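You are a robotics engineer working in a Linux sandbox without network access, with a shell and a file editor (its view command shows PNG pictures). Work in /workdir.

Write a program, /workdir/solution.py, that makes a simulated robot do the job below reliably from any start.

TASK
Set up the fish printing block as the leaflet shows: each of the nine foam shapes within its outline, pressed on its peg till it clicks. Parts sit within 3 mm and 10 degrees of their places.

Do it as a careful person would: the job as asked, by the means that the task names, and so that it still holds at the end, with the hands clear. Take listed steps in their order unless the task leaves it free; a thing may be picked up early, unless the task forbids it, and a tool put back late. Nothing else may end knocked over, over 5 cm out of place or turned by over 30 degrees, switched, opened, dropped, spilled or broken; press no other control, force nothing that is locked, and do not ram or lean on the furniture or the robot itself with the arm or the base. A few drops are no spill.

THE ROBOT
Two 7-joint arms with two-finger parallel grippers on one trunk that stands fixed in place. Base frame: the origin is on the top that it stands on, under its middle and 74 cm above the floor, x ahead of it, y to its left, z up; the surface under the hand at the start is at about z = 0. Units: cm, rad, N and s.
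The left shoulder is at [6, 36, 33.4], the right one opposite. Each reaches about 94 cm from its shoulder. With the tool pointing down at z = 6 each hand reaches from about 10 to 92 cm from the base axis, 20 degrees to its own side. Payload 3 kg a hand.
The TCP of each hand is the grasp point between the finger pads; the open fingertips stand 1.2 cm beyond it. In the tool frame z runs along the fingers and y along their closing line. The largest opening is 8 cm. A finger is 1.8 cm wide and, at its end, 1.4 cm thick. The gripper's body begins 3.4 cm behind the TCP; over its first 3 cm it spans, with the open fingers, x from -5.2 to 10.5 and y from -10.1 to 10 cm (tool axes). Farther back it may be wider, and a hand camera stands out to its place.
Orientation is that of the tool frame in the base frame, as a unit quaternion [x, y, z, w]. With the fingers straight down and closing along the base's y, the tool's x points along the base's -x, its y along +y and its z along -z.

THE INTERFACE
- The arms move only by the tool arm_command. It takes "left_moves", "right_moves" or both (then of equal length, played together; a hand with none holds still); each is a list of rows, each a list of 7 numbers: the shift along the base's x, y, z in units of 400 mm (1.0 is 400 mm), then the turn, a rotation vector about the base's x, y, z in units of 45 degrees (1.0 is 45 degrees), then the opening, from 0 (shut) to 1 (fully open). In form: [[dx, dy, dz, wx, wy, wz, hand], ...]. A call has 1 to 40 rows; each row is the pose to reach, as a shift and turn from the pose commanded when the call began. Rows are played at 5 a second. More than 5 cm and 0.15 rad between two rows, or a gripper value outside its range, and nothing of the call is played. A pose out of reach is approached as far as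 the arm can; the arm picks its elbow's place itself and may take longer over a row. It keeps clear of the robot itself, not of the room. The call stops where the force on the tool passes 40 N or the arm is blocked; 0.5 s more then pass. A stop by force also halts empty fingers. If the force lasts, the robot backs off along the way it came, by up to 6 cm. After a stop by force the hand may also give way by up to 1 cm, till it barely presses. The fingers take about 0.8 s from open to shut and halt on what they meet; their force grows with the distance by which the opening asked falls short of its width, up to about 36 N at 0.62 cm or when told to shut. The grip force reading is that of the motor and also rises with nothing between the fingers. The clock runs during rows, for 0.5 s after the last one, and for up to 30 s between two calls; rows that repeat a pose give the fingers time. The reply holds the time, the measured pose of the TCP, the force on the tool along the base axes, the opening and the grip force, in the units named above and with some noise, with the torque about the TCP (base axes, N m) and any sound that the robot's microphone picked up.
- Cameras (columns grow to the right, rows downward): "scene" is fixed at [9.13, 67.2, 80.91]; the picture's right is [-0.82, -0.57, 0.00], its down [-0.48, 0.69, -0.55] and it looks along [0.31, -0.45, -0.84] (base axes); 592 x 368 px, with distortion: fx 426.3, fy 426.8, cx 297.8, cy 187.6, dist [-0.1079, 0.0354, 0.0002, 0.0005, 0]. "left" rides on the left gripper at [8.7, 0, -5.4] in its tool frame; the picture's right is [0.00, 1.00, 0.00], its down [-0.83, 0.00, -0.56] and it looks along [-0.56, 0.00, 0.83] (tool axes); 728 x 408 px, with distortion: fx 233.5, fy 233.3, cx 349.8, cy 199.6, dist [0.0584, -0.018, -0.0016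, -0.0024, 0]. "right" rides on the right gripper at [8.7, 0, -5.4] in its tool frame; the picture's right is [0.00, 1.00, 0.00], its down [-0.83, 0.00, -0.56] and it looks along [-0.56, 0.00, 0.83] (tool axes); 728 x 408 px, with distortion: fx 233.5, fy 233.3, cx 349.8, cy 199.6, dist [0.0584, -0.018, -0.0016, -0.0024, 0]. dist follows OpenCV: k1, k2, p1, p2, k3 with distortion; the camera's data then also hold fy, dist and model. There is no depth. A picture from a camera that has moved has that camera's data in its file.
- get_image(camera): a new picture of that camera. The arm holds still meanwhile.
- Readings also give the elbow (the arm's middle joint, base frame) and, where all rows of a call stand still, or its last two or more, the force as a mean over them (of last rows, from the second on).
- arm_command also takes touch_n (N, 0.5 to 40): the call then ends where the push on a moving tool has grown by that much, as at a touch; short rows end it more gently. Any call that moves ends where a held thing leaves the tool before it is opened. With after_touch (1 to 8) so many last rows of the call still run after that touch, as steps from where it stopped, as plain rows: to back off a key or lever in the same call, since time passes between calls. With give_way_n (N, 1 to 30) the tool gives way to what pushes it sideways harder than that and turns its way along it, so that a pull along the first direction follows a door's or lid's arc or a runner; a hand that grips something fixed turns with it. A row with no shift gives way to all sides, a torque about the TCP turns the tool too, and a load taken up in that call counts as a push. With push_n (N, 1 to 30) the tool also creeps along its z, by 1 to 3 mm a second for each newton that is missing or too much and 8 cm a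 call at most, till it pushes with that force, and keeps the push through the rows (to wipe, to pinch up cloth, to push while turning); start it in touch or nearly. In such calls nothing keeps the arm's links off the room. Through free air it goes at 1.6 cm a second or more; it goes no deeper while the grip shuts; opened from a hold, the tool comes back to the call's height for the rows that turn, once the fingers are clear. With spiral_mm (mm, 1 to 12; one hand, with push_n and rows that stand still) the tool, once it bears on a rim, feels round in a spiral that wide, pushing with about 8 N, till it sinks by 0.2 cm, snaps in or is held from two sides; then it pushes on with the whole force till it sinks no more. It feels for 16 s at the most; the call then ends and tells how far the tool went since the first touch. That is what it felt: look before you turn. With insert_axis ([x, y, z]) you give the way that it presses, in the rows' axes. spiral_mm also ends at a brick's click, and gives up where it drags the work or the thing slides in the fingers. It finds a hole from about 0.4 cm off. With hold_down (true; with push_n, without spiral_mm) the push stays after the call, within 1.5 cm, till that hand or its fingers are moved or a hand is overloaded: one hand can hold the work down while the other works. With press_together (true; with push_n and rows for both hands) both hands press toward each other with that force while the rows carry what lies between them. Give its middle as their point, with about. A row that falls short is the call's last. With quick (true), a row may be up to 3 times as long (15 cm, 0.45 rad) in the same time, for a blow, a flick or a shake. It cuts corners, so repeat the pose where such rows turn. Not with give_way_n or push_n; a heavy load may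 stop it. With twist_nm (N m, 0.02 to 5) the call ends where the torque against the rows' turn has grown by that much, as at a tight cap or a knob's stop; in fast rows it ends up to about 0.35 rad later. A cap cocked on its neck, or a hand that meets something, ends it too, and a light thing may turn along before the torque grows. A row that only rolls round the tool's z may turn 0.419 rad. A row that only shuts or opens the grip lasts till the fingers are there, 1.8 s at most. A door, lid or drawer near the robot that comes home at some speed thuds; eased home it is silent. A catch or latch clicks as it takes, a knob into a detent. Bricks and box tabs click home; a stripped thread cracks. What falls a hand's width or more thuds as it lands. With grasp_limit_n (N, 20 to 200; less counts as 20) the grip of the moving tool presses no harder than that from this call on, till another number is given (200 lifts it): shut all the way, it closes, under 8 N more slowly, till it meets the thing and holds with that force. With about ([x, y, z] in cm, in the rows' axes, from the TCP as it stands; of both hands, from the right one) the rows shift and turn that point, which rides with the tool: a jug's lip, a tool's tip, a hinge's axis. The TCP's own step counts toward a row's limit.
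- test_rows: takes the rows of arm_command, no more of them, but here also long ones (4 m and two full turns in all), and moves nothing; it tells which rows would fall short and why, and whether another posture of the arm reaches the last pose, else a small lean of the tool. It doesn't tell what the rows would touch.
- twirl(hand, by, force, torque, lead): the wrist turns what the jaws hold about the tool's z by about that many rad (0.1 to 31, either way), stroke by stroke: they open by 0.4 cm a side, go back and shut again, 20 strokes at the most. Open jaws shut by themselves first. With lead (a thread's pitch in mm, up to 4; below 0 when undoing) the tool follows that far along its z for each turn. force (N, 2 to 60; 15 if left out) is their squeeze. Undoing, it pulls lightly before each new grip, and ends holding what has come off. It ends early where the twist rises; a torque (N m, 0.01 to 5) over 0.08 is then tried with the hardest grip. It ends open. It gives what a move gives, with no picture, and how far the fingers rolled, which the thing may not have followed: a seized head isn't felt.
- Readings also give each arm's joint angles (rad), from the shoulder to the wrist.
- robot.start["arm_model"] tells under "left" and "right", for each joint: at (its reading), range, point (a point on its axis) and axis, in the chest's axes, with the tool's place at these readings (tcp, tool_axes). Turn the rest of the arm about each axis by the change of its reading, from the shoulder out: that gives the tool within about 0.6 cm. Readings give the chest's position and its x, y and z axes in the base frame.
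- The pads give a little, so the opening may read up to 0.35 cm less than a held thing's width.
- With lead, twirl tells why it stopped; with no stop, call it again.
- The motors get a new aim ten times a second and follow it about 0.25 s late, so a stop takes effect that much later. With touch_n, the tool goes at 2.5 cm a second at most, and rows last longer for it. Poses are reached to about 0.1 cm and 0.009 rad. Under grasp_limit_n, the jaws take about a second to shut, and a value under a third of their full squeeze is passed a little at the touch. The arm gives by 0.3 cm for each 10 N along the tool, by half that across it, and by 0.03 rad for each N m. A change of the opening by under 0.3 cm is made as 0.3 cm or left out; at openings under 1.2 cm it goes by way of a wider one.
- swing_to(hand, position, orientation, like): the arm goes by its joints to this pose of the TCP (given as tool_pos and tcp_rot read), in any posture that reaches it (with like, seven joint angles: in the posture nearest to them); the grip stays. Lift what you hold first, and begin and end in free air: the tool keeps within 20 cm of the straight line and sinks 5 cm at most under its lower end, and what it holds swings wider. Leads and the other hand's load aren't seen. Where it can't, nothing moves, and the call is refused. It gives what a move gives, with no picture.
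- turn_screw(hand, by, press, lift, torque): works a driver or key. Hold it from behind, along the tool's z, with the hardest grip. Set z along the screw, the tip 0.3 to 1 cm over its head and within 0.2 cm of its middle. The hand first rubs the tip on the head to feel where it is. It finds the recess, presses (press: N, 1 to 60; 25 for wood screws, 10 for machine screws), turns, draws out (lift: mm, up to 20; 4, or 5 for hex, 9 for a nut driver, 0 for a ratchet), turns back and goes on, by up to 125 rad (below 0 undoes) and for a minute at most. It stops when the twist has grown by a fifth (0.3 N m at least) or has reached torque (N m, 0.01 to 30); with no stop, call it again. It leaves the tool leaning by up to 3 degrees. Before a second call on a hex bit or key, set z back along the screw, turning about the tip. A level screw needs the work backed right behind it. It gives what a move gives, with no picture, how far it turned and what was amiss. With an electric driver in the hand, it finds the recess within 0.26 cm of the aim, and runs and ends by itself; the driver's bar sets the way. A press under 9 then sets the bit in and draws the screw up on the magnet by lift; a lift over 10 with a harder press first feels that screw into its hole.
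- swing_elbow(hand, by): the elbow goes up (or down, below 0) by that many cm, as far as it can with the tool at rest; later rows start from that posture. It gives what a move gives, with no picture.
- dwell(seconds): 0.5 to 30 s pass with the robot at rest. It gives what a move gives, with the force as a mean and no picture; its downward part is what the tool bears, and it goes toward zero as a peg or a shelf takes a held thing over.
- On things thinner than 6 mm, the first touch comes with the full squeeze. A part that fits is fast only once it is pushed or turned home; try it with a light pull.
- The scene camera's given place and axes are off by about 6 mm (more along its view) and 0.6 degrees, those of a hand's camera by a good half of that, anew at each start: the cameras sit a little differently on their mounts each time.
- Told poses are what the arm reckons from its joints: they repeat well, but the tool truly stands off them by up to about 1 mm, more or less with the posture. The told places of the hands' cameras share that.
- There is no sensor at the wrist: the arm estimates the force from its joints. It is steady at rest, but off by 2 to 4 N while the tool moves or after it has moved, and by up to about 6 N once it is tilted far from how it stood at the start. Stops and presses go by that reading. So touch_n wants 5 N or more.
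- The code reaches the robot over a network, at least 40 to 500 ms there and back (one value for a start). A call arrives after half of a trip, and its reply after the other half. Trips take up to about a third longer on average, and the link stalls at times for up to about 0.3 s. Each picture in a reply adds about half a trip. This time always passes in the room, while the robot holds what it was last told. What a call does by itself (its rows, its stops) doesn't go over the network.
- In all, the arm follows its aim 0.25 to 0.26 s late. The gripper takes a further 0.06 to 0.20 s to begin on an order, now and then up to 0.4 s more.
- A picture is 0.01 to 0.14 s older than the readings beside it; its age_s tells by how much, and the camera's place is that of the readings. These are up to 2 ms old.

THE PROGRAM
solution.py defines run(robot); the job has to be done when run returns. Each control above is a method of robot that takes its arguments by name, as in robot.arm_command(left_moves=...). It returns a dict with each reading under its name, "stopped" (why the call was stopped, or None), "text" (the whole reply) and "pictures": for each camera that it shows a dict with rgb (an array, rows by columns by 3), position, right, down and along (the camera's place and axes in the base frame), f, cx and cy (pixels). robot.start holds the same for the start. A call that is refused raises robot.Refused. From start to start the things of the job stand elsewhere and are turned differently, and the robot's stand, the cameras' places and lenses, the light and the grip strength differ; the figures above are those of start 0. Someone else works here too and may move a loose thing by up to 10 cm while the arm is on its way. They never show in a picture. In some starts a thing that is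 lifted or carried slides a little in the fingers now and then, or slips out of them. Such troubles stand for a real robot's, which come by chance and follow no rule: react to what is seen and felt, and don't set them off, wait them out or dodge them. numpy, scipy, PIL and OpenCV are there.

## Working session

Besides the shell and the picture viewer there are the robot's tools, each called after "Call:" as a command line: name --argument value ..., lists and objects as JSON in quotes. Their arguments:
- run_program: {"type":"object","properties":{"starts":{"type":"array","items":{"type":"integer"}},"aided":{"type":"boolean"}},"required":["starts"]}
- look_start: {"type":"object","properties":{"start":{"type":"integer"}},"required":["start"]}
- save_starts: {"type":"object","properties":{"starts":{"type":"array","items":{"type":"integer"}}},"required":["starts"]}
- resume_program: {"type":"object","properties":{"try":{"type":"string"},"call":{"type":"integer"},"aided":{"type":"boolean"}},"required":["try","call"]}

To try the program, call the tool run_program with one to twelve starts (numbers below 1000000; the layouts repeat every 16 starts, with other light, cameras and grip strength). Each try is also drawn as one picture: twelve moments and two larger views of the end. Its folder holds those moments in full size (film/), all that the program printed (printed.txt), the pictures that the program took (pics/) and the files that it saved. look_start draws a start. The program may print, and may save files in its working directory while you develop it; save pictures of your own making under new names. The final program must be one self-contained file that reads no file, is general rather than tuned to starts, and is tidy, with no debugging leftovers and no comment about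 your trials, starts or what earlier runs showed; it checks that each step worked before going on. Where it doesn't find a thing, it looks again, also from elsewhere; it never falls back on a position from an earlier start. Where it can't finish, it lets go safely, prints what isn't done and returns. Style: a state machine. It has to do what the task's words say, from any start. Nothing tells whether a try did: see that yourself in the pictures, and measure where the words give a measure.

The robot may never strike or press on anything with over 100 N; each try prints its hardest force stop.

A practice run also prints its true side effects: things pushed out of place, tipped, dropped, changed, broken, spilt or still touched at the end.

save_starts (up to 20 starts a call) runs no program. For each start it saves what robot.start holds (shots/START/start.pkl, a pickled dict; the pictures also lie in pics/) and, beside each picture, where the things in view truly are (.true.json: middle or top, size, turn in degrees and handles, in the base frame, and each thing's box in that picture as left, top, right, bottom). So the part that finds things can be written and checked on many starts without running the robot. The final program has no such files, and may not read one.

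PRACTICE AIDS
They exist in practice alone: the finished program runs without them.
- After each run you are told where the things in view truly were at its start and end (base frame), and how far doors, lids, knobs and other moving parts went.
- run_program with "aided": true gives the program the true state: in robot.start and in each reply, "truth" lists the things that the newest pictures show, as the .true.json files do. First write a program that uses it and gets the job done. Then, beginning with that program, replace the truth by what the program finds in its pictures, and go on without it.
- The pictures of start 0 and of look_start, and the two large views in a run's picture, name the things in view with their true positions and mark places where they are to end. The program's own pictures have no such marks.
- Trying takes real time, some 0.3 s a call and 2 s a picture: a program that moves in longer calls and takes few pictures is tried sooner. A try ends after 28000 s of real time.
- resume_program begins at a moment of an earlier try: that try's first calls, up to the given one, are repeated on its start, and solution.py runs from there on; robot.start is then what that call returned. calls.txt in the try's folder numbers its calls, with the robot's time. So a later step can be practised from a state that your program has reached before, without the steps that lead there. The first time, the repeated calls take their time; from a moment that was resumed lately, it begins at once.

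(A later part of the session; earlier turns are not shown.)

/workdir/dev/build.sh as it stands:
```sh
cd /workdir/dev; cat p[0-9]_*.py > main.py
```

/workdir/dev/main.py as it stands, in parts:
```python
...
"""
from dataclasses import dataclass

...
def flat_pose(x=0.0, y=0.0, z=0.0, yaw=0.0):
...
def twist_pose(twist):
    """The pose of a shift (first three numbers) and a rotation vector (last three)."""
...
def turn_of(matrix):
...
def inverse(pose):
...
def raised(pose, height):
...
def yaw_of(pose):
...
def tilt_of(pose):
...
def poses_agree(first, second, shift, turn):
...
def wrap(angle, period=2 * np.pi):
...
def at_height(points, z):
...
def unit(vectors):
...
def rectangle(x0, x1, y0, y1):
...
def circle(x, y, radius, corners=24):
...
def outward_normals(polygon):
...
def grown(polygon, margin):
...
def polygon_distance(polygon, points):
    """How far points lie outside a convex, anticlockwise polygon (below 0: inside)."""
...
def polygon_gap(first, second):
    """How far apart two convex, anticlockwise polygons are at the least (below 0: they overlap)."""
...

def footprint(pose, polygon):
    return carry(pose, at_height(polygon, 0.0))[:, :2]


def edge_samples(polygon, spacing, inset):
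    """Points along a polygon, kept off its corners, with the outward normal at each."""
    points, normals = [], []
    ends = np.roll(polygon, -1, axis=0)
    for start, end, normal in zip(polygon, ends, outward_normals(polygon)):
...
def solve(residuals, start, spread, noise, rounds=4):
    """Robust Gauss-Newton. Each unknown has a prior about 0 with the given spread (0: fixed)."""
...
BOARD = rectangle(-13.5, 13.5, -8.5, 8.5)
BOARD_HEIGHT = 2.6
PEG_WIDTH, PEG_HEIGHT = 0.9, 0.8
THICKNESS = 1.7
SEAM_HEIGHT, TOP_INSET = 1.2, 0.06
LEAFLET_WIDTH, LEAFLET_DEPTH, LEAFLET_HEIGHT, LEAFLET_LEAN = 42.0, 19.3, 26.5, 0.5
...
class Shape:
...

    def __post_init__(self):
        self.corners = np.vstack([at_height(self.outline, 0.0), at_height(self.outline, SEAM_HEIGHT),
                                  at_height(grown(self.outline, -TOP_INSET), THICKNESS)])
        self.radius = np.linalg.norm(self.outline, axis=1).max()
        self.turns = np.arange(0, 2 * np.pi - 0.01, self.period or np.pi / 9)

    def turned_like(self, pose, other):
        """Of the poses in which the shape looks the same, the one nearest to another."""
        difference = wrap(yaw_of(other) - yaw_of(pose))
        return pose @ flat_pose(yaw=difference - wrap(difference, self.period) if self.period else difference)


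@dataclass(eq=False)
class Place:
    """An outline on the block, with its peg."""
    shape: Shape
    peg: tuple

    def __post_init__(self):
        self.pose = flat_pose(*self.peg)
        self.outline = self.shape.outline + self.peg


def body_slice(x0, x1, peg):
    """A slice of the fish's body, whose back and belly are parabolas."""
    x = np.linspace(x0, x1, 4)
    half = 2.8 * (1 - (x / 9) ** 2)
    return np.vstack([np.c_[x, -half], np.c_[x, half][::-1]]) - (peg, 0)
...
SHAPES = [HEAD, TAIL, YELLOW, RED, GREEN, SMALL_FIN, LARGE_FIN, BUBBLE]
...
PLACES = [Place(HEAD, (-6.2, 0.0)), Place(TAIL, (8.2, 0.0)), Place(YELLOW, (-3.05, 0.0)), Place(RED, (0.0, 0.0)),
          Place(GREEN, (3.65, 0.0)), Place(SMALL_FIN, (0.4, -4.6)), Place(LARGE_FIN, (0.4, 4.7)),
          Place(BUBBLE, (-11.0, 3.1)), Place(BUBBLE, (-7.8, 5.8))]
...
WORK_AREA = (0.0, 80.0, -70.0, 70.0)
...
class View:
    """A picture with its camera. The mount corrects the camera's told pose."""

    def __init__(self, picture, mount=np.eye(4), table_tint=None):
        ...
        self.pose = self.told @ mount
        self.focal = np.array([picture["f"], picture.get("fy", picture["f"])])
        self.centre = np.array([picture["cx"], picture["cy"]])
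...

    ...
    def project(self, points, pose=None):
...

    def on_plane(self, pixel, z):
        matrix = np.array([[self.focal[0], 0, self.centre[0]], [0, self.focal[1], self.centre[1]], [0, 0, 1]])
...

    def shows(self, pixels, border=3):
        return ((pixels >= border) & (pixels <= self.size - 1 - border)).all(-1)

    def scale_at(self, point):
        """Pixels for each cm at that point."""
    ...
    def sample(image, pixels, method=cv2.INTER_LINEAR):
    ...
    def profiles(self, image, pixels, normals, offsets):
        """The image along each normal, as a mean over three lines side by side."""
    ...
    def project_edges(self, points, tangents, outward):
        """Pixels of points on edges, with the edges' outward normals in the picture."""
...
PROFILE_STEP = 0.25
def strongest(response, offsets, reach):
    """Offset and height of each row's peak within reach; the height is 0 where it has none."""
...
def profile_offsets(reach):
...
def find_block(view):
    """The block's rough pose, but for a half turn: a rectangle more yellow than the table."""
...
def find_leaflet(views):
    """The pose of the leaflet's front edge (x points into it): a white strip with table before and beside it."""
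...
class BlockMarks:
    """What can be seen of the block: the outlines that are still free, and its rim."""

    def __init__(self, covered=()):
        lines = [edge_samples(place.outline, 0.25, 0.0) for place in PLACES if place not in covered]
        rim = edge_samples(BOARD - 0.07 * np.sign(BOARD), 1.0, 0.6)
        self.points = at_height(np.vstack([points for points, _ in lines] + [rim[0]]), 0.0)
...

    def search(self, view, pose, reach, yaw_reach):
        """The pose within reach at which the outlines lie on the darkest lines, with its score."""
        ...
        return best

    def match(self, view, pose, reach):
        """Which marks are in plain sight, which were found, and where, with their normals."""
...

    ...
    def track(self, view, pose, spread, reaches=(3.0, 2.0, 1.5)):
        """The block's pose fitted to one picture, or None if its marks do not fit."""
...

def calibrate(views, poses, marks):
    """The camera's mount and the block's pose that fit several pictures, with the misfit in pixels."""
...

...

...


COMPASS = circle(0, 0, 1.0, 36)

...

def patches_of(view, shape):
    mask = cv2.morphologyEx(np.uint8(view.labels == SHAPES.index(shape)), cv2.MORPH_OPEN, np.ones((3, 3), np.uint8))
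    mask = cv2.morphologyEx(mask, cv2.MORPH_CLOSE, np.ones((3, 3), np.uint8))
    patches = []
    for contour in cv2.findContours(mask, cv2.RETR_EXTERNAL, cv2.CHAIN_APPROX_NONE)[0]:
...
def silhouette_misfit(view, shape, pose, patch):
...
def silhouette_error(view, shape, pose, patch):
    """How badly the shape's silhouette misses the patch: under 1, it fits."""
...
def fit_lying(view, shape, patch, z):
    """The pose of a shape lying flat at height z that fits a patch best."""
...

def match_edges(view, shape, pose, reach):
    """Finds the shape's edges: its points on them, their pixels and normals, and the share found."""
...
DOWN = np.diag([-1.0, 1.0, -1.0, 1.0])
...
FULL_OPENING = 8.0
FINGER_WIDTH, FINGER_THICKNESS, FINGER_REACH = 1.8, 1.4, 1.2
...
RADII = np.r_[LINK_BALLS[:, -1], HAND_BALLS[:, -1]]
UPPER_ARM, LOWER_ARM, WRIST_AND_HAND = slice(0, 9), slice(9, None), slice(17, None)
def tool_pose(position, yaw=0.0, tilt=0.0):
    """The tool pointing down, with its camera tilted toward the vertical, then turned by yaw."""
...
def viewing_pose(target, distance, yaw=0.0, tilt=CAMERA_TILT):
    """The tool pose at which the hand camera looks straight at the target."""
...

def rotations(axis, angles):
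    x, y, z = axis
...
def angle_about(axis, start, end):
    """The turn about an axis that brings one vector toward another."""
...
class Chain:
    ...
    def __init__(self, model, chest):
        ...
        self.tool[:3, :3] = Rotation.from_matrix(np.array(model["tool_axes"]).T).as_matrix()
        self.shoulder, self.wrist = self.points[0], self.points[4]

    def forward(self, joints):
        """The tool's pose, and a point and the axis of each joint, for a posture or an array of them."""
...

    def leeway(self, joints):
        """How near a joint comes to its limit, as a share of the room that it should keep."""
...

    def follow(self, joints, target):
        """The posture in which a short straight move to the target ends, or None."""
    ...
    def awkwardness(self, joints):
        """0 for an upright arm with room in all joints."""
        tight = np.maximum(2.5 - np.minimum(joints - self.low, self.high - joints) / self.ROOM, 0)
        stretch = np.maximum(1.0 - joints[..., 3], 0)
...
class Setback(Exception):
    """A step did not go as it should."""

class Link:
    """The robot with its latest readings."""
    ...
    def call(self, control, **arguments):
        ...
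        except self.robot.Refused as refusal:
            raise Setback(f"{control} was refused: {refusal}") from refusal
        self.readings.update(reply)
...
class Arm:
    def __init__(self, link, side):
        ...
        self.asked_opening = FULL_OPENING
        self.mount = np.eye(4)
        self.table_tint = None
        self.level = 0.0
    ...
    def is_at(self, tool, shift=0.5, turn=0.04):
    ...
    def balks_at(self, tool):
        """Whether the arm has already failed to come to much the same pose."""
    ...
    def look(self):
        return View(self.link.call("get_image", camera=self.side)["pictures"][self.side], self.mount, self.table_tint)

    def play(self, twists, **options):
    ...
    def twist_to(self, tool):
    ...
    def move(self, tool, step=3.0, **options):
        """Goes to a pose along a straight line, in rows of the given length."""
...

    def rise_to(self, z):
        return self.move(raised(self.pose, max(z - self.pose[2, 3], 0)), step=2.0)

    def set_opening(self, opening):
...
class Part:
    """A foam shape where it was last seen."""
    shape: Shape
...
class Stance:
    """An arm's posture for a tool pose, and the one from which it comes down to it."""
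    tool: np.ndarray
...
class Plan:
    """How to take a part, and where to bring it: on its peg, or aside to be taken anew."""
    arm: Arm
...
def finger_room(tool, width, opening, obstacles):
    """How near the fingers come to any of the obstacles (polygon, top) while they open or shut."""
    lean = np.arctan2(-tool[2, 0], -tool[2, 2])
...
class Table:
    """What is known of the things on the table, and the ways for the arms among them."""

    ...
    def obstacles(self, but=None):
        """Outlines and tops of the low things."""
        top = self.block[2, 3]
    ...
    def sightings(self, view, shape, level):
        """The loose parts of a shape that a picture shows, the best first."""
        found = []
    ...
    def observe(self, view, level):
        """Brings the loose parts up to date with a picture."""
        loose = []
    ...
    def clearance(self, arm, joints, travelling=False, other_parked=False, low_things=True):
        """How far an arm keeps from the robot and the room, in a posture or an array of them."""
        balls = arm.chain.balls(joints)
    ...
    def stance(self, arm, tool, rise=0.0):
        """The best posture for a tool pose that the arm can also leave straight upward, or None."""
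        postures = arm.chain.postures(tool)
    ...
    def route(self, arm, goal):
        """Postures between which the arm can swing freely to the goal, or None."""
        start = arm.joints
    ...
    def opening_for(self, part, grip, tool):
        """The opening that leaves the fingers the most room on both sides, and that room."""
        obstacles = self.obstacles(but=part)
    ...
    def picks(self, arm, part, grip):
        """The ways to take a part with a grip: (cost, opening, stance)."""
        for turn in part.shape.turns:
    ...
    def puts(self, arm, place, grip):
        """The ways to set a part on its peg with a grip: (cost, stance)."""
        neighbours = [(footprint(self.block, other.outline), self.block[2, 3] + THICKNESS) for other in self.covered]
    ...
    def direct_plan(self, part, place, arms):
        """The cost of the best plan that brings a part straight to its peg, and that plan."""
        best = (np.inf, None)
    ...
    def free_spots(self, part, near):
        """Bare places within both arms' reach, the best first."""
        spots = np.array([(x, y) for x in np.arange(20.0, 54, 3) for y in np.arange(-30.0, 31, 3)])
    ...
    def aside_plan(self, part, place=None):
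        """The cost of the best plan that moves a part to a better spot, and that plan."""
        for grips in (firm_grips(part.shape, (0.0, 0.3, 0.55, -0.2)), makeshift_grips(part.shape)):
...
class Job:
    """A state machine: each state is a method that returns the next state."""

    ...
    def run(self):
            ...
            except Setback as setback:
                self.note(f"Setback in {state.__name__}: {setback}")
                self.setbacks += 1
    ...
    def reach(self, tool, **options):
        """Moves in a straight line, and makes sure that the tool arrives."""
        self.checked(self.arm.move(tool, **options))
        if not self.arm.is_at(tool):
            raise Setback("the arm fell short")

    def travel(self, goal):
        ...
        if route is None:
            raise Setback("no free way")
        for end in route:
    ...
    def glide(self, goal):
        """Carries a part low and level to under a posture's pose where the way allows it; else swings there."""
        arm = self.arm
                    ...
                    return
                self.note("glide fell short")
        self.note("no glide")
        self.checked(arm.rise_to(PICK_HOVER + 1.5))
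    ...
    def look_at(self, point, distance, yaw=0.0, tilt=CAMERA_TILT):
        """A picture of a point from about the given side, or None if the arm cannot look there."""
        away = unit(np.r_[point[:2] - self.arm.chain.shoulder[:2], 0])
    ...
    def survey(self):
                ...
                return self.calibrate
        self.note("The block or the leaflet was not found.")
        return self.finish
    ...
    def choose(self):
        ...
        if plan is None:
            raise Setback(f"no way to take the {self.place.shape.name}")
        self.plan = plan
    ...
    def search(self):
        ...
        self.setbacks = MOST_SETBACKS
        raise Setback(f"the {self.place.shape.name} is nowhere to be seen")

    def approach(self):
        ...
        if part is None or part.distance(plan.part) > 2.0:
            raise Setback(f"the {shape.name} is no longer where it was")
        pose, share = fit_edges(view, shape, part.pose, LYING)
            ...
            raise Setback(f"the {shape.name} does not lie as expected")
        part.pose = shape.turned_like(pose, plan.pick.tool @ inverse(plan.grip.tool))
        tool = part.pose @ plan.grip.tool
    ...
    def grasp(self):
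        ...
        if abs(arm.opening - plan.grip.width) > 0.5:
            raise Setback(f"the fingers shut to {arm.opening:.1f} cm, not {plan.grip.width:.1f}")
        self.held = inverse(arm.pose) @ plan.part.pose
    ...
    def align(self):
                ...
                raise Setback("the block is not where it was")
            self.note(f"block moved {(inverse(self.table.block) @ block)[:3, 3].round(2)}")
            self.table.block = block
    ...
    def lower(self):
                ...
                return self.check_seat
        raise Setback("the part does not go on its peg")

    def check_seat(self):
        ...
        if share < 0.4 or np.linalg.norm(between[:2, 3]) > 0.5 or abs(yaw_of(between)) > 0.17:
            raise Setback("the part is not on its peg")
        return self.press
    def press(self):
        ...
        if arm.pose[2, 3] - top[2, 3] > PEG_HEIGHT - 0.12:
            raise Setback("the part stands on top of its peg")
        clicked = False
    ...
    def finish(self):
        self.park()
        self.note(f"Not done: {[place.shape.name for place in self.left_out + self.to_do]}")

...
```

```bash
cd /workdir/dev; mkdir -p old; cp p*.py main.py old/; cp main.py old/main_v1.py; python - <<'E'
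def edit(path, *pairs):
    s=open(path).read()
    for a,b in pairs:
        if isinstance(a,tuple):
            i=s.index(a[0]); j=s.index(a[1],i) if a[1] else len(s); s=s[:i]+b+s[j:]
        else:
            assert s.count(a)==1,(a,s.count(a)); s=s.replace(a,b)
    open(path,'w').write(s)
open('ed.py','w').write('''def edit(path, *pairs):
    s=open(path).read()
    for a,b in pairs:
        if isinstance(a,tuple):
            i=s.index(a[0]); j=s.index(a[1],i) if a[1] else len(s); s=s[:i]+b+s[j:]
        else:
            assert s.count(a)==1,(a,s.count(a)); s=s.replace(a,b)
    open(path,'w').write(s)
''')
edit('p1_model.py',
("SEAM_HEIGHT, TOP_INSET = 1.2, 0.06","SEAM_HEIGHT, TOP_INSET = 1.2, 0.12"),
('''def footprint(pose, polygon):
    return carry(pose, at_height(polygon, 0.0))[:, :2]
''','''def footprint(pose, polygon):
    return carry(pose, at_height(polygon, 0.0))[:, :2]


def hull_of(points):
    """Indices of the points on their convex hull, anticlockwise."""
    return cv2.convexHull(np.float32(np.round(points[:, :2], 3)), returnPoints=False)[:, 0]
'''),
(("    def __post_init__(self):\n        self.corners","    def turned_like"),'''    def __post_init__(self):
        self.corners = np.vstack([at_height(self.outline, 0.0), at_height(self.outline, SEAM_HEIGHT),
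                                  at_height(grown(self.outline, -TOP_INSET), THICKNESS)])
        moments = cv2.moments(np.float32(self.outline))
        self.middle = np.array([moments["m10"] / moments["m00"], moments["m01"] / moments["m00"], THICKNESS / 2])
        sides = outward_normals(self.outline)
        self.normals = np.vstack([at_height(sides, 0.0), (0, 0, -1), (0, 0, 1)])
        self.offsets = np.r_[(sides * self.outline).sum(1), 0.0, THICKNESS]
        self.turns = np.arange(0, 2 * np.pi - 0.01, self.period or np.pi / 9)

    def lowest(self, pose):
        return carry(pose, self.corners)[:, 2].min()

    def resting_face(self, pose):
        """The normal of the face that the shape falls on when it is let go in this pose."""
        downward = np.maximum(-self.normals @ pose[2, :3], 1e-6)
        return self.normals[((self.offsets - self.normals @ self.middle) / downward).argmin()]

    def settled(self, pose, level):
        """The pose in which the shape comes to rest on a surface at that level."""
        normal = pose[:3, :3] @ self.resting_face(pose)
        turn = unit(np.cross(normal, (0, 0, -1))) * np.arccos(np.clip(-normal[2], -1, 1))
        middle = flat_pose(*carry(pose, self.middle))
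        pose = middle @ twist_pose(np.r_[0, 0, 0, turn]) @ inverse(middle) @ pose
        return raised(pose, level - self.lowest(pose))

'''))

edit('p2_vision.py',
(('''    """A picture with its camera.''',"        self.focal ="),'''    """A picture, with the pose of the tool and of the camera on it."""

    def __init__(self, picture, tool, mount, table_tint=None):
        self.rgb = np.asarray(picture["rgb"], np.float32)
        self.tool, self.pose = tool, tool @ mount
'''),
(("    def on_plane(self","    def shows("),'''    def ray(self, pixel):
        matrix = np.array([[self.focal[0], 0, self.centre[0]], [0, self.focal[1], self.centre[1]], [0, 0, 1]])
        x, y = cv2.undistortPoints(np.array([[pixel]], float), matrix, self.distortion).ravel()
        return unit(self.pose[:3, :3] @ (x, y, 1))

    def on_plane(self, pixel, z):
        ray = self.ray(pixel)
        return self.eye + ray * (z - self.eye[2]) / min(ray[2], -1e-3)

    def colour_of(self, shape):
        return np.uint8(self.labels == SHAPES.index(shape))

'''),
('''    def __init__(self, covered=()):
        lines''','''    def __init__(self, covered=()):
        self.covered = list(covered)
        lines'''),
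('''        lines = [edge_samples(place.outline, 0.25, 0.0) for place in PLACES if place not in covered]
''','''        lines = [edge_samples(place.outline, 0.25, 0.0) for place in PLACES if place not in covered]
'''),
(("    def search(self, view","    def match(self"),'''    def search(self, view, pose, reach):
        """The pose within reach that puts the outlines on dark lines and the shapes on their colours, and its score."""
        dark = np.clip(cv2.morphologyEx(view.grey, cv2.MORPH_BLACKHAT, np.ones((5, 5))), 0, 0.12)
        dark[view.labels < len(SHAPES)] = 0
        dark = cv2.GaussianBlur(dark, (0, 0), 1.2) - cv2.GaussianBlur(dark, (0, 0), 5.0)
        cues = [(dark, self.points[~self.on_rim][::2])]
        for place in self.covered:
            top = edge_samples(grown(place.outline, -0.2), 1.0, 0.0)[0]
            cues.append((cv2.GaussianBlur(np.float32(view.colour_of(place.shape)), (0, 0), 1.5) * 0.1,
                         at_height(top, THICKNESS)))
        steps = np.linspace(-reach, reach, 2 * int(np.ceil(reach / 0.12)) + 1)
        shifts = at_height(np.stack(np.meshgrid(steps, steps), -1).reshape(-1, 2), 0.0)
        best = (-np.inf, pose)
        for yaw in np.linspace(-0.06, 0.06, 7):
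            turned = pose @ flat_pose(yaw=yaw)
            scores = sum(view.sample(image, view.project(carry(turned, points) + shifts[:, None])).sum(1)
                         for image, points in cues if len(points))
            if scores.max() > best[0]:
                best = (scores.max(), flat_pose(*shifts[scores.argmax()]) @ turned)
        return best

'''),
(("def calibrate(views","COMPASS ="),'''def calibrate(views, poses, marks, mount):
    """The camera's mount and the block's pose that fit several pictures, with the misfit in pixels."""
    matches = [marks.match(view, pose, 1.5) for view, pose in zip(views, poses)]
    start = flat_pose(*poses[0][:3, 3], yaw_of(poses[0]))

    def residuals(x):
        return np.concatenate([marks.misfit(view, start @ twist_pose(x[6:]), match, view.tool @ mount @ twist_pose(x[:6]))
                               for view, match in zip(views, matches)])

    spread = [0.06] * 3 + [0.001] * 3 + [1, 1, 1, 0.0003, 0.0003, 0.1]
    x = solve(residuals, np.zeros(12), spread, 0.4, rounds=8)
    return mount @ twist_pose(x[:6]), start @ twist_pose(x[6:]), np.percentile(np.abs(residuals(x)), 80)


'''),
(("def patches_of(","    patches = []"),'''def patches_of(view, shape, known=()):
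    """The patches of a shape's colour, but for what shapes in the known poses account for."""
    mask = view.colour_of(shape)
    for pose in known:
        pixels = view.project(carry(pose, shape.corners))
        outline = np.int32(np.round(pixels[hull_of(pixels)]))
        cv2.polylines(cv2.fillConvexPoly(mask, outline, 0), [outline], True, 0, 4)
    mask = cv2.morphologyEx(mask, cv2.MORPH_OPEN, np.ones((3, 3), np.uint8))
    mask = cv2.morphologyEx(mask, cv2.MORPH_CLOSE, np.ones((3, 3), np.uint8))
'''),
(("def match_edges(",None),'''def edge_marks(view, shape, pose):
    """Points on the shape's silhouette and on the seam under its top layer, their tangents, and which are seam."""
    pixels = view.project(carry(pose, shape.corners))
    hull = hull_of(pixels)
    points, tangents = [], []
    for first, second in zip(hull, np.roll(hull, -1)):
        length, edge = np.linalg.norm(pixels[second] - pixels[first]), shape.corners[second] - shape.corners[first]
        free = min(2.5 / length, 0.25)
        count = int(np.ceil(length * (1 - 2 * free) / 3))
        points.append(shape.corners[first] + np.outer(free + (1 - 2 * free) * (np.arange(count) + 0.5) / count, edge))
        tangents.append(np.tile(unit(edge), (count, 1)))
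    rim, outward = edge_samples(shape.outline, 0.15, 0.2)
    seam, outward = at_height(rim - TOP_INSET / 2 * outward, SEAM_HEIGHT), at_height(outward, 0.0)
    rays = unit(carry(inverse(pose), view.eye) - seam)
    shown = ((rays * outward).sum(1) * SEAM_HEIGHT * view.scale_at(pose[:3, 3]) > 4) & (rays[:, 2] > 0.2)
    points = np.vstack(points + [seam[shown]])
    tangents = np.vstack(tangents + [np.cross((0, 0, 1), outward[shown])])
    return points, tangents, np.arange(len(points)) >= len(points) - shown.sum()


def match_edges(view, shape, pose, reach):
    """Finds the shape's edges: its points on them, their pixels and normals, and how many were looked for."""
    points, tangents, on_seam = edge_marks(view, shape, pose)
    outward = (points - shape.middle) @ pose[:3, :3].T
    pixels, normals = view.project_edges(carry(pose, points), tangents @ pose[:3, :3].T, outward)
    offsets = profile_offsets(reach)
    colours = np.maximum(view.profiles(view.rgb, pixels, normals, offsets), 0)
    light = 100 * (colours / 100) ** 1.8
    margin, width = int(3 / PROFILE_STEP), 1.0 / PROFILE_STEP
    change = unit(light[:, -margin:].mean(1) - light[:, :margin].mean(1))
    step = (gaussian_filter1d(light, 0.8 * width, axis=1, order=1, mode="nearest") * width * change[:, None]).sum(2)
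    ridge = gaussian_filter1d(np.log(colours.sum(2) + 10), width, axis=1, order=2, mode="nearest") * width ** 2
    shift, strength = strongest(np.where(on_seam[:, None], 75 * ridge, step), offsets, reach)
    pixels = pixels + shift[:, None] * normals
    own = np.float32(view.colour_of(shape))
    within, beyond = (view.sample(own, pixels + side * normals) > 0.5 for side in (-2.5, 3.0))
    found = within & (beyond == on_seam) & (strength > 1.0) & view.shows(pixels)
    return points[found], pixels[found], normals[found], len(points)


def fit_edges(views, shape, start, spread):
    """Refines a pose on the shape's edges. Gives the share of the edges that fit it, and the pose."""
    twist = np.zeros(6)
    spread = np.multiply(spread, [1, 1, 1, 1, 1, bool(shape.period)])
    for reach in (4.0, 3.0, 2.0, 1.5):
        matches = [match_edges(view, shape, start @ twist_pose(twist), reach) for view in views]
        if sum(len(match[0]) for match in matches) < 12:
            return 0.0, start

        def residuals(x):
            return np.concatenate([((view.project(carry(start @ twist_pose(x), points)) - pixels) * normals).sum(1)
                                   for view, (points, pixels, normals, _) in zip(views, matches)])

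        twist = solve(residuals, twist, spread, 0.4, rounds=3)
    return (np.abs(residuals(twist)) < 0.8).sum() / sum(match[3] for match in matches), start @ twist_pose(twist)


def best_fit(views, shape, starts, spread):
    return max((fit_edges(views, shape, start, spread) for start in starts), key=lambda fit: fit[0])


def socket_doubt(view, shape, pose):
    """From 0 to 1: whether the picture lacks a socket under the shape, or shows one in its top."""
    eye = unit(carry(inverse(pose), view.eye) - shape.middle)
    if abs(eye[2]) < 0.3:
        return 0.0
    height = THICKNESS * (eye[2] > 0)
    hole, around = (view.sample(view.grey, view.project(carry(pose, at_height(circle(0, 0, radius), height))))
                    for radius in (0.22, 0.8))
    darkness = np.clip((np.median(around) - np.median(hole) - 0.05) / 0.2, 0, 1)
    return darkness if eye[2] > 0 else 1 - darkness


def fit_tumbled(views, shape, patches):
    """The pose of a shape that lies any way up, from its patches in several pictures, with its edges' share."""
    rays = [view.ray(patch.middle) for view, patch in zip(views, patches)]
    across = [np.eye(3) - np.outer(ray, ray) for ray in rays]
    middle = np.linalg.solve(sum(across), sum(matrix @ view.eye for matrix, view in zip(across, views)))

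    def misfits(pose):
        return np.array([silhouette_misfit(view, shape, pose, patch) for view, patch in zip(views, patches)])

    def residuals(pose):
        misfit = misfits(pose).ravel()
        return misfit - np.clip(np.median(misfit), -1.5, 1.5)

    def refined(start):
        return start @ twist_pose(solve(lambda x: residuals(start @ twist_pose(x)), np.zeros(6), [1] * 3 + [0.4] * 3, 0.7, 8))

    def shape_misfit(pose):
        misfit = misfits(pose)
        return np.abs(misfit - misfit @ COMPASS @ COMPASS.T * 2 / len(COMPASS)).mean()

    starts = [flat_pose(*middle) @ twist_pose(np.r_[0, 0, 0, turn]) @ flat_pose(*-shape.middle)
              for turn in Rotation.random(1000, 0).as_rotvec()]
    poses = sorted(map(refined, sorted(starts, key=shape_misfit)[:16]), key=lambda pose: np.abs(residuals(pose)).mean())
    overturned = flat_pose(z=THICKNESS) @ twist_pose([0, 0, 0, np.pi, 0, 0])
    distinct = []
    for pose in poses:
        for twin in (pose, pose @ overturned):
            if not any(poses_agree(shape.turned_like(inverse(other) @ twin, np.eye(4)), np.eye(4), 0.4, 0.2)
                       for other in distinct):
                distinct.append(twin)
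    fits = [fit_edges(views, shape, pose, [0.5] * 3 + [0.2] * 3) for pose in distinct[:6]]
    return max(fits, key=lambda fit: fit[0] - 0.3 * np.mean([socket_doubt(view, shape, fit[1]) for view in views]))
'''))

edit('p3_arm.py',
('''        self.shoulder, self.wrist = self.points[0], self.points[4]
''','''        self.shoulder, self.wrist = self.points[0], self.points[4]
        self.straight_wrist = wrap(self.zero[5] + angle_about(self.axes[5], self.axes[6], self.axes[4]), np.pi)
'''),
(("    def leeway(self","    def follow("),'''    def leeways(self, joints):
        """How far each joint is from its limits, and the wrist from straight, as shares of the room to keep."""
        return np.concatenate([np.minimum(joints - self.low, self.high - joints) / self.ROOM,
                               np.abs(joints[..., 5:6] - self.straight_wrist) / 0.18], axis=-1)

    def leeway(self, joints):
        return self.leeways(joints).min(-1)

'''),
("np.maximum(2.5 - np.minimum(joints - self.low, self.high - joints) / self.ROOM, 0)","np.maximum(2.5 - self.leeways(joints), 0)"),
('''class Link:''','''class Refusal(Setback):
    """The robot turned a call down, and nothing moved."""


class Link:'''),
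('raise Setback(f"{control} was refused','raise Refusal(f"{control} was refused'),
('''        self.mount = np.eye(4)
''','''        self.mount = inverse(self.pose) @ camera_pose(link.readings["pictures"][side])
        self.calibrated = False
'''),
('''        return View(self.link.call("get_image", camera=self.side)["pictures"][self.side], self.mount, self.table_tint)''',
'''        picture = self.link.call("get_image", camera=self.side)["pictures"][self.side]
        return View(picture, self.pose, self.mount, self.table_tint)'''),
('''def rotations(axis''','''def camera_pose(picture):
    pose = flat_pose(*picture["position"])
    pose[:3, :3] = Rotation.from_matrix(np.array([picture["right"], picture["down"], picture["along"]]).T).as_matrix()
    return pose


def rotations(axis'''),
('''    def rise_to(self, z):
        return self.move(raised(self.pose, max(z - self.pose[2, 3], 0)), step=2.0)
''','''    def rise(self, height):
        return self.move(raised(self.pose, max(height, 0)), step=2.0)
'''))
E
cat > p4_plan.py <<'E'


# ---------------------------------------------------------------------------------------------
# Planning
# ---------------------------------------------------------------------------------------------

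STAND_BALLS = np.array([(0, 0, 3, 5.5), (2, 0, 11, 5.5), (-5, 0, 17, 5.0), (-12, 0, 25, 5.0)])
TIP_HEIGHT = 0.45
RELEASE_HEIGHT = 0.45
RELEASE_OPENING = 0.6
PICK_HOVER, PUT_HOVER = 10.0, 7.0
LEANS = (-0.35, 0.0, 0.3, 0.6, 0.9)
# A pad's face as a grid (x and z of the tool), with one more ring of points around it.
PAD_GRID = np.stack(np.meshgrid(np.linspace(-1.2, 1.2, 9), np.linspace(-0.9, 1.5, 9)), -1)


@dataclass(eq=False)
class Part:
    """A foam shape where it was last seen."""
    shape: Shape
    pose: np.ndarray
    sure: bool = True

    @property
    def middle(self):
        return carry(self.pose, self.shape.middle)

    @property
    def upright(self):
        return tilt_of(self.pose) < 0.06

    def distance(self, other):
        return np.linalg.norm(self.middle[:2] - other.middle[:2])


@dataclass(eq=False)
class Grip:
    """The tool's pose in a shape's frame and the shape's width between the pads. A firm one will do for the peg."""
    tool: np.ndarray
    width: float
    cost: float
    firm: bool = True


@dataclass(eq=False)
class Stance:
    """An arm's posture for a tool pose, and the one from which it comes down to it."""
    tool: np.ndarray
    joints: np.ndarray
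    above: np.ndarray
    cost: float


@dataclass(eq=False)
class Plan:
    """How to take a part, and where to bring it: on its peg, or aside to be taken anew."""
    arm: Arm
    part: Part
    grip: Grip
    opening: float
    pick: Stance
    put: Stance
    aside: bool = False


def tip_depth(lean):
    """How far the fingertips reach below the TCP."""
    return FINGER_REACH * np.cos(lean) + FINGER_WIDTH / 2 * abs(np.sin(lean))


def pinch(shape, tool):
    """Centres a tool pose on the shape. Gives it, the width held, and how badly the pads meet the shape."""
    normals = shape.normals @ tool[:3, :3]
    slopes = np.where(np.abs(normals[:, 1]) < 1e-6, 1e-6, normals[:, 1])
    bounds = (shape.offsets - shape.normals @ tool[:3, 3] - PAD_GRID @ normals[:, ::2].T) / slopes
    highs, lows = bounds[..., slopes > 0].min(-1), bounds[..., slopes < 0].max(-1)
    widths = highs - lows
    met = np.pad(widths[1:-1, 1:-1] > 0, 1)
    if met.sum() < 10:
        return tool, 0.0, np.inf
    high, low = highs[met].max(), lows[met].min()
    skew, wedge = high - low - widths[met].max(), (widths.max() - widths[met].max()) / 0.3
    return tool @ flat_pose(y=(high + low) / 2), high - low, 2 * skew + 4 * wedge + 2 * (1 - met.sum() / 49)


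def firm_grips(shape, leans=(0.0,)):
    """The shape's own grips, for when it lies flat and the right way up."""
    grips = []
    for rank, (direction, shift) in enumerate(shape.grips):
        for flip, lean in product((0, np.pi), leans):
            position = (0, shift, TIP_HEIGHT + tip_depth(lean) - 0.45 * abs(np.sin(lean)))
            tool, width, _ = pinch(shape, flat_pose(yaw=np.radians(direction)) @ tool_pose(position, flip - np.pi / 2, lean))
            grips.append(Grip(tool, width, 0.5 * rank + 4 * abs(lean)))
    return grips


def release_lean(shape, tool):
    """The lean at which to let go of a gripped shape so that it ends the most nearly flat and upright, with a cost."""
    def cost(lean):
        pose = tool_pose((0, 0, 0), 0, lean) @ inverse(tool)
        face = shape.resting_face(pose)
        return 12 * (1 + face[2]) + 8 * np.arccos(np.clip(-pose[2, :3] @ face, -1, 1)) + abs(lean)

    return min((cost(lean), lean) for lean in np.arange(LEANS[0], LEANS[-1] + 0.01, 0.05))


def makeshift_grips(part):
    """Grips for a part that lies any way up. Those cost the least that let the hand turn it upright."""
    shape, floor = part.shape, part.shape.lowest(part.pose)
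    axis = part.pose[:3, 2] if abs(part.pose[2, 2]) < 0.9 else part.pose[:3, 0]
    grips = []
    for yaw, lean in product(np.arctan2(axis[1], axis[0]) + np.arange(24) * np.pi / 12, LEANS):
        turning, _ = release_lean(shape, inverse(part.pose) @ tool_pose((0, 0, 0), yaw, lean))
        for shift, height in product((0.0, -0.9, 0.9), (0.3, 0.9, 1.5, 2.3)):
            position = (*part.middle[:2] + shift * np.array([np.cos(yaw), np.sin(yaw)]), floor + height + tip_depth(lean))
            tool, width, flaw = pinch(shape, inverse(part.pose) @ tool_pose(position, yaw, lean))
            if flaw < 6 and width < FULL_OPENING - 0.8:
                grips.append(Grip(tool, width, 1 + flaw + turning + abs(lean) + 0.3 * abs(shift), firm=False))
    return grips


def finger_room(tool, width, opening, obstacles):
    """How near the fingers come to any of the obstacles (polygon, top) while they open or shut."""
    lean = np.arctan2(-tool[2, 0], -tool[2, 2])
    flat = flat_pose(*tool[:2, 3], yaw=np.arctan2(-tool[0, 1], tool[1, 1]))
    tip = tool[2, 3] - tip_depth(lean)
    room = 3.0
    for polygon, top in obstacles:
        height = top - tip
        if height > -0.1 and polygon_distance(polygon, tool[:2, 3]) < 10:
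            half = FINGER_WIDTH / 2 + 0.1 * max(height - 1.7, 0) + max(height, 1.0) * abs(np.tan(lean))
            outer = opening / 2 + FINGER_THICKNESS + 0.72 * max(height - 1.7 * np.cos(lean), 0)
            for near, far in ((width / 2, outer), (-outer, -width / 2)):
                room = min(room, polygon_gap(footprint(flat, rectangle(-half, half, near, far)), polygon))
    return room


def ball_gap(middles, radii, other_middles, other_radii):
    squares = ((middles ** 2).sum(-1)[..., None] + (other_middles ** 2).sum(-1)[..., None, :]
               - 2 * middles @ other_middles.swapaxes(-1, -2))
    return (np.sqrt(np.maximum(squares, 0)) - radii[:, None] - other_radii).min((-1, -2))


def prism_of(points):
    """The outline and the top of a low thing."""
    return points[hull_of(points), :2], points[:, 2].max()


class Table:
    """What is known of the things on the table, and the ways for the arms among them."""

    def __init__(self, arms):
        self.arms = arms
        self.leaflet = None
        self.block = None
        self.loose = []
        self.covered = []
        self.random = np.random.default_rng(0)

    # What is where

    @property
    def level(self):
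        return self.block[2, 3] - BOARD_HEIGHT

    def leaflet_distance(self, points):
        x, y, z = np.moveaxis(carry(inverse(self.leaflet), points), -1, 0)
        front = (LEAFLET_LEAN * z - x) / np.hypot(1, LEAFLET_LEAN)
        return np.max([front, x - LEAFLET_DEPTH, np.abs(y) - LEAFLET_WIDTH / 2, z - LEAFLET_HEIGHT], axis=0)

    def loose_prisms(self, but=None):
        return [prism_of(carry(part.pose, part.shape.corners)) for part in self.loose if part is not but]

    def obstacles(self, but=None):
        """Outlines and tops of the low things."""
        things = self.loose_prisms(but) + [(footprint(self.block, BOARD), self.block[2, 3])]
        peg = rectangle(*PEG_WIDTH * np.array([-0.5, 0.5, -0.5, 0.5]))
        for place in PLACES:
            outline, height = (place.outline, THICKNESS) if place in self.covered else (peg + place.peg, PEG_HEIGHT)
            things.append((footprint(self.block, outline), self.block[2, 3] + height))
        return things

    def patches(self, view, shape):
        """The patches in a picture that may be a loose part of this shape, each with its spot on the table."""
        found = []
        for patch in patches_of(view, shape, [self.block @ place.pose for place in self.covered if place.shape is shape]):
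            x, y, _ = spot = view.on_plane(patch.middle, self.level + THICKNESS / 2)
            within = WORK_AREA[0] < x < WORK_AREA[1] and WORK_AREA[2] < y < WORK_AREA[3]
            on_leaflet = self.leaflet_distance(np.linspace(view.eye, spot, 60)).min() < 0.6
            if within and not on_leaflet and patch.area > 0.8 * view.scale_at(spot) ** 2:
                found.append((patch, spot))
        return found

    def sightings(self, view, shape):
        """The loose parts of a shape that a picture shows, the best first."""
        found = []
        for patch, _ in self.patches(view, shape):
            spot = view.on_plane(patch.middle, self.block[2, 3] + THICKNESS / 2)
            on_block = polygon_distance(footprint(self.block, BOARD), spot) < 0
            pose = fit_lying(view, shape, patch, self.level + BOARD_HEIGHT * on_block)
            found.append((silhouette_error(view, shape, pose, patch) + (on_block or not patch.whole), pose))
        return [Part(shape, pose, error < 1) for error, pose in sorted(found, key=lambda item: item[0]) if error < 8]

    def observe(self, view):
        """Brings the loose parts up to date with a picture."""
        loose = []
        for shape in SHAPES:
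            count = sum(place.shape is shape and place not in self.covered for place in PLACES)
            seen = self.sightings(view, shape) if count else []
            known = sorted((part for part in self.loose if part.shape is shape),
                           key=lambda part: -min((part.distance(other) for other in seen), default=0))
            kept = []
            for part in sorted(seen + known, key=lambda part: not part.sure):
                if all(part.distance(other) > 2.4 for other in kept):
                    kept.append(part)
            loose += kept[:count]
        self.loose = loose

    # Where an arm can be

    def clearance(self, arm, joints, travelling=False, other_parked=False):
        """How far an arm keeps from the robot and the room, in a posture or an array of them."""
        balls = arm.chain.balls(joints)
        other = next(other for other in self.arms if other is not arm)
        fixed = np.vstack([other.chain.balls(other.rest if other_parked else other.joints), STAND_BALLS[:, :3]])
        moving, radii = balls[..., LOWER_ARM, :], RADII[LOWER_ARM]
        bottoms = moving[..., 2] - radii
        gaps = [ball_gap(moving, radii, fixed, np.r_[RADII + 1.5, STAND_BALLS[:, 3]]),
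                ball_gap(balls[..., WRIST_AND_HAND, :], RADII[WRIST_AND_HAND], balls[..., UPPER_ARM, :], RADII[UPPER_ARM])]
        if self.leaflet is None:
            gaps.append(bottoms.min(-1) - LEAFLET_HEIGHT)
        else:
            gaps.append((self.leaflet_distance(moving) - radii).min(-1) - 1.0)
        if travelling:
            gaps.append(bottoms.min(-1) - BOARD_HEIGHT - THICKNESS - 1.0)
        elif self.block is not None:
            heights = bottoms - self.level - 0.3
            for polygon, top in self.loose_prisms() + [(footprint(self.block, BOARD), self.block[2, 3] + THICKNESS)]:
                heights = np.minimum(heights, np.maximum(bottoms - top, polygon_distance(polygon, moving) - radii - 0.5))
            gaps.append(5 * heights[..., :-1].min(-1))
        return np.min(gaps, axis=0)

    def stance(self, arm, tool, rise=0.0):
        """The best posture for a tool pose that the arm can also leave straight upward, or None."""
        postures = arm.chain.postures(tool)
        if len(postures) == 0 or arm.balks_at(tool):
            return None
        clearances = self.clearance(arm, postures, other_parked=True)
        costs = arm.chain.awkwardness(postures) + 0.3 * np.maximum(3 - clearances, 0) ** 2
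        for index in [index for index in np.argsort(costs) if clearances[index] > 0.3][:4]:
            above = arm.chain.follow(postures[index], raised(tool, rise))
            if above is not None and arm.chain.leeway(above) > 0.9:
                if self.clearance(arm, np.linspace(postures[index], above, 4), other_parked=True).min() > 0.3:
                    return Stance(tool, postures[index], above, costs[index])
        return None

    def route(self, arm, goal, roundabout=False):
        """Postures between which the arm can swing freely to the goal, or None."""
        start = arm.joints
        at_start, at_goal = self.clearance(arm, np.array([start, goal]), travelling=True) - 0.3

        def free(first, last):
            way = np.linspace(*np.broadcast_arrays(first, last), 20)
            need = np.minimum(at_start + 3 * np.abs(way - start)[..., :6].max(-1),
                              at_goal + 3 * np.abs(way - goal)[..., :6].max(-1))
            return (self.clearance(arm, way, travelling=True) >= np.minimum(need, 3.0)).all(0)

        if not roundabout and free(start, goal):
            return [goal]
        for spread in (0.15, 0.3, 0.5, 0.8, 0.8)[roundabout:]:
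            shares = self.random.uniform(0.1, 0.9, (120, 1))
            vias = start + shares * (goal - start) + self.random.normal(0, spread, (120, 7))
            vias = vias[(arm.chain.leeway(vias) > 1) & (self.clearance(arm, vias, travelling=True) > 3)]
            vias = vias[free(start, vias) & free(vias, goal)] if len(vias) else vias
            if len(vias):
                lengths = np.linalg.norm(vias - start, axis=1) + np.linalg.norm(vias - goal, axis=1)
                return [vias[lengths.argmin()], goal]
        return None

    # How a part can be taken and put

    def opening_for(self, part, grip, tool):
        """The opening that leaves the fingers the most room on both sides, and that room."""
        obstacles = self.obstacles(but=part)
        openings = np.minimum(grip.width + np.array([2.4, 1.6, 1.1, 0.7]), FULL_OPENING)
        rooms = [min((opening - grip.width) / 2, finger_room(tool, grip.width, opening, obstacles))
                 for opening in openings]
        return openings[np.argmax(rooms)], max(rooms)

    def picks(self, arm, part, grip):
        """The ways to take a part with a grip: (cost, opening, stance)."""
        for turn in part.shape.turns if grip.firm else [0.0]:
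            tool = part.pose @ flat_pose(yaw=turn) @ grip.tool
            opening, room = self.opening_for(part, grip, tool)
            stance = self.stance(arm, tool, PICK_HOVER) if room > 0.15 else None
            if stance:
                yield stance.cost + grip.cost + 3 * max(0.8 - room, 0), opening, stance

    def puts(self, arm, place, grip):
        """The ways to set a part on its peg with a grip: (cost, stance)."""
        neighbours = [(footprint(self.block, other.outline), self.block[2, 3] + THICKNESS) for other in self.covered]
        for turn in place.shape.turns:
            tool = self.block @ place.pose @ flat_pose(z=RELEASE_HEIGHT, yaw=turn) @ grip.tool
            room = finger_room(tool, grip.width, grip.width + RELEASE_OPENING, neighbours)
            stance = self.stance(arm, tool, PUT_HOVER) if room > 0.1 else None
            if stance:
                yield stance.cost + 2 * max(0.8 - room, 0), stance

    def direct_plan(self, part, place):
        """The cost of the best plan that brings a part straight to its peg, and that plan."""
        best = (np.inf, None)
        for arm, grip in product(self.arms, firm_grips(part.shape) if part.upright else []):
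            puts = list(self.puts(arm, place, grip))
            for (pick_cost, opening, pick), (put_cost, put) in product(self.picks(arm, part, grip) if puts else (), puts):
                cost = pick_cost + put_cost + 0.15 * np.linalg.norm(pick.joints - put.joints)
                cost += 0.3 * np.linalg.norm(arm.pose[:3, 3] - pick.tool[:3, 3]) / 50
                if cost < best[0]:
                    best = (cost, Plan(arm, part, grip, opening, pick, put))
        return best

    def takings(self, part, count):
        """The best ways to take a part so as to move it aside: (cost, arm, grip, opening, stance)."""
        grips = makeshift_grips(part) + (firm_grips(part.shape, LEANS[:-1]) if part.upright else [])
        options = []
        for grip in sorted(grips, key=lambda grip: grip.cost):
            if len(options) == count and grip.cost + 1 > options[-1][0]:
                break
            options += [(cost, arm, grip, opening, pick) for arm in self.arms
                        for cost, opening, pick in self.picks(arm, part, grip)]
            options = sorted(options, key=lambda option: option[0])[:count]
        return options

    def free_spots(self, part, near):
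        """Bare places within both arms' reach, the best first."""
        spots = np.array(list(product(np.arange(20.0, 54, 3), np.arange(-36.0, 37, 3))))
        room = np.min([polygon_distance(polygon, spots) for polygon, _ in self.obstacles(but=part)]
                      + [self.leaflet_distance(at_height(spots, 0.0)) - 4], axis=0)
        reach = np.array([np.linalg.norm(spots - arm.chain.shoulder[:2], axis=1) for arm in self.arms])
        costs = (4 * np.maximum(8.5 - room, 0) + 2 * np.maximum(np.abs(reach - 54) - 19, 0).sum(0)
                 + 0.2 * np.linalg.norm(spots - near[:2], axis=1))
        return [spots[index] for index in np.argsort(costs) if room[index] > 5.0]

    def leads_on(self, part, pose, place):
        """Whether a part let go in that pose could go on from there: to its peg, or a quarter turn nearer upright."""
        before, part.pose = part.pose, part.shape.settled(pose, self.level)
        if part.upright:
            good = place is None or self.direct_plan(part, place)[0] < 6
        else:
            good = any(option[0] < 12 * (1 - part.pose[2, 2]) + 1 for option in self.takings(part, 1))
        part.pose = before
        return good

    def put_aside(self, arm, part, grip, joints, place=None):
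        """A stance to lay a part on the bare table, if possible so that it can go on to its place from there."""
        _, lean = release_lean(part.shape, grip.tool)
        depth = max(-part.shape.lowest(tool_pose((0, 0, 0), 0, lean) @ inverse(grip.tool)), tip_depth(lean) + 0.1)
        fallback = None
        for spot in self.free_spots(part, arm.chain.forward(joints)[0][:3, 3])[:40:4]:
            tools = [tool_pose((*spot, self.level + depth), yaw, lean) for yaw in np.arange(8) * np.pi / 4]
            stances = [self.stance(arm, tool, PICK_HOVER) for tool in tools if self.opening_for(part, grip, tool)[1] > 0.35]
            for stance in sorted(filter(None, stances), key=lambda s: s.cost + 0.3 * np.linalg.norm(s.joints - joints))[:3]:
                if self.leads_on(part, stance.tool @ inverse(grip.tool), place):
                    return stance
                fallback = fallback or stance
        return fallback

    def aside_plan(self, part, place=None):
        """The cost of the best plan that moves a part to a better spot, and that plan."""
        for cost, arm, grip, opening, pick in self.takings(part, 4):
            put = self.put_aside(arm, part, grip, pick.joints, place)
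            if put:
                return cost, Plan(arm, part, grip, opening, pick, put, aside=True)
        return np.inf, None

    def plan_for(self, parts, place):
        """The next plan that serves to bring one of these parts to the place, or None."""
        cost, plan = min((self.direct_plan(part, place) for part in parts), key=lambda item: item[0])
        if cost > 4.5:
            aside_cost, aside = min((self.aside_plan(part, place) for part in parts), key=lambda item: item[0])
            plan = aside if aside_cost + 3 < cost else plan
        for neighbour in self.loose:
            if plan is None and neighbour not in parts and min(map(neighbour.distance, parts)) < 8:
                plan = self.aside_plan(neighbour)[1]
        return plan
E
sed -i 's/^from dataclasses import dataclass$/from dataclasses import dataclass\nfrom itertools import product/' p1_model.py
cat > p5_job.py <<'E'


# ---------------------------------------------------------------------------------------------
# The job
# ---------------------------------------------------------------------------------------------

# How far a fit may shift (x, y, z) and turn (about x, y, z) a pose.
LYING = (1.0, 1.0, 0, 0, 0, 0.2)
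FREE = (0.3, 0.3, 0.3, 0.1, 0.1, 0.1)
BLOCK_DRIFT = (0.5, 0.5, 0.05, 0.001, 0.001, 0.02)
BLOCK_UNKNOWN = (1.0, 1.0, 1.0, 0.01, 0.01, 0.05)

# Views of a thing: distance, yaw and tilt in degrees. Views of the table: spot (y is outward), distance, tilt.
CALIBRATION_VIEWS = [(21, 0, 34), (17, -60, 10), (17, 60, 10), (16, 0, 0)]
EXAMINING_VIEWS = [(22, 0, 34), (21, -80, 0), (21, 80, 0), (21, 180, 0), (21, 0, 0), (24, -130, 10), (24, 130, 10)]
SURVEY_VIEWS = [((48, 14), 50, 0), ((28, 18), 48, 34)]
FURTHER_VIEWS = [((45, 35), 45, 15), ((25, 0), 42, 34), ((52, 0), 45, 10), ((30, 45), 42, 34), ((62, 38), 40, 20)]

CARRY_HEIGHT = BOARD_HEIGHT + THICKNESS + 1.3
SWING_HEIGHT = 11.5
NUDGES = [(0, 0), (0, 0), (0.14, 0), (-0.14, 0), (0, 0.14), (0, -0.14)]
PRESS_FORCE = 30.0
MOST_EFFORT = 16


class Job:
    """A state machine: each state is a method that returns the next state."""

    def __init__(self, robot):
        self.link = Link(robot)
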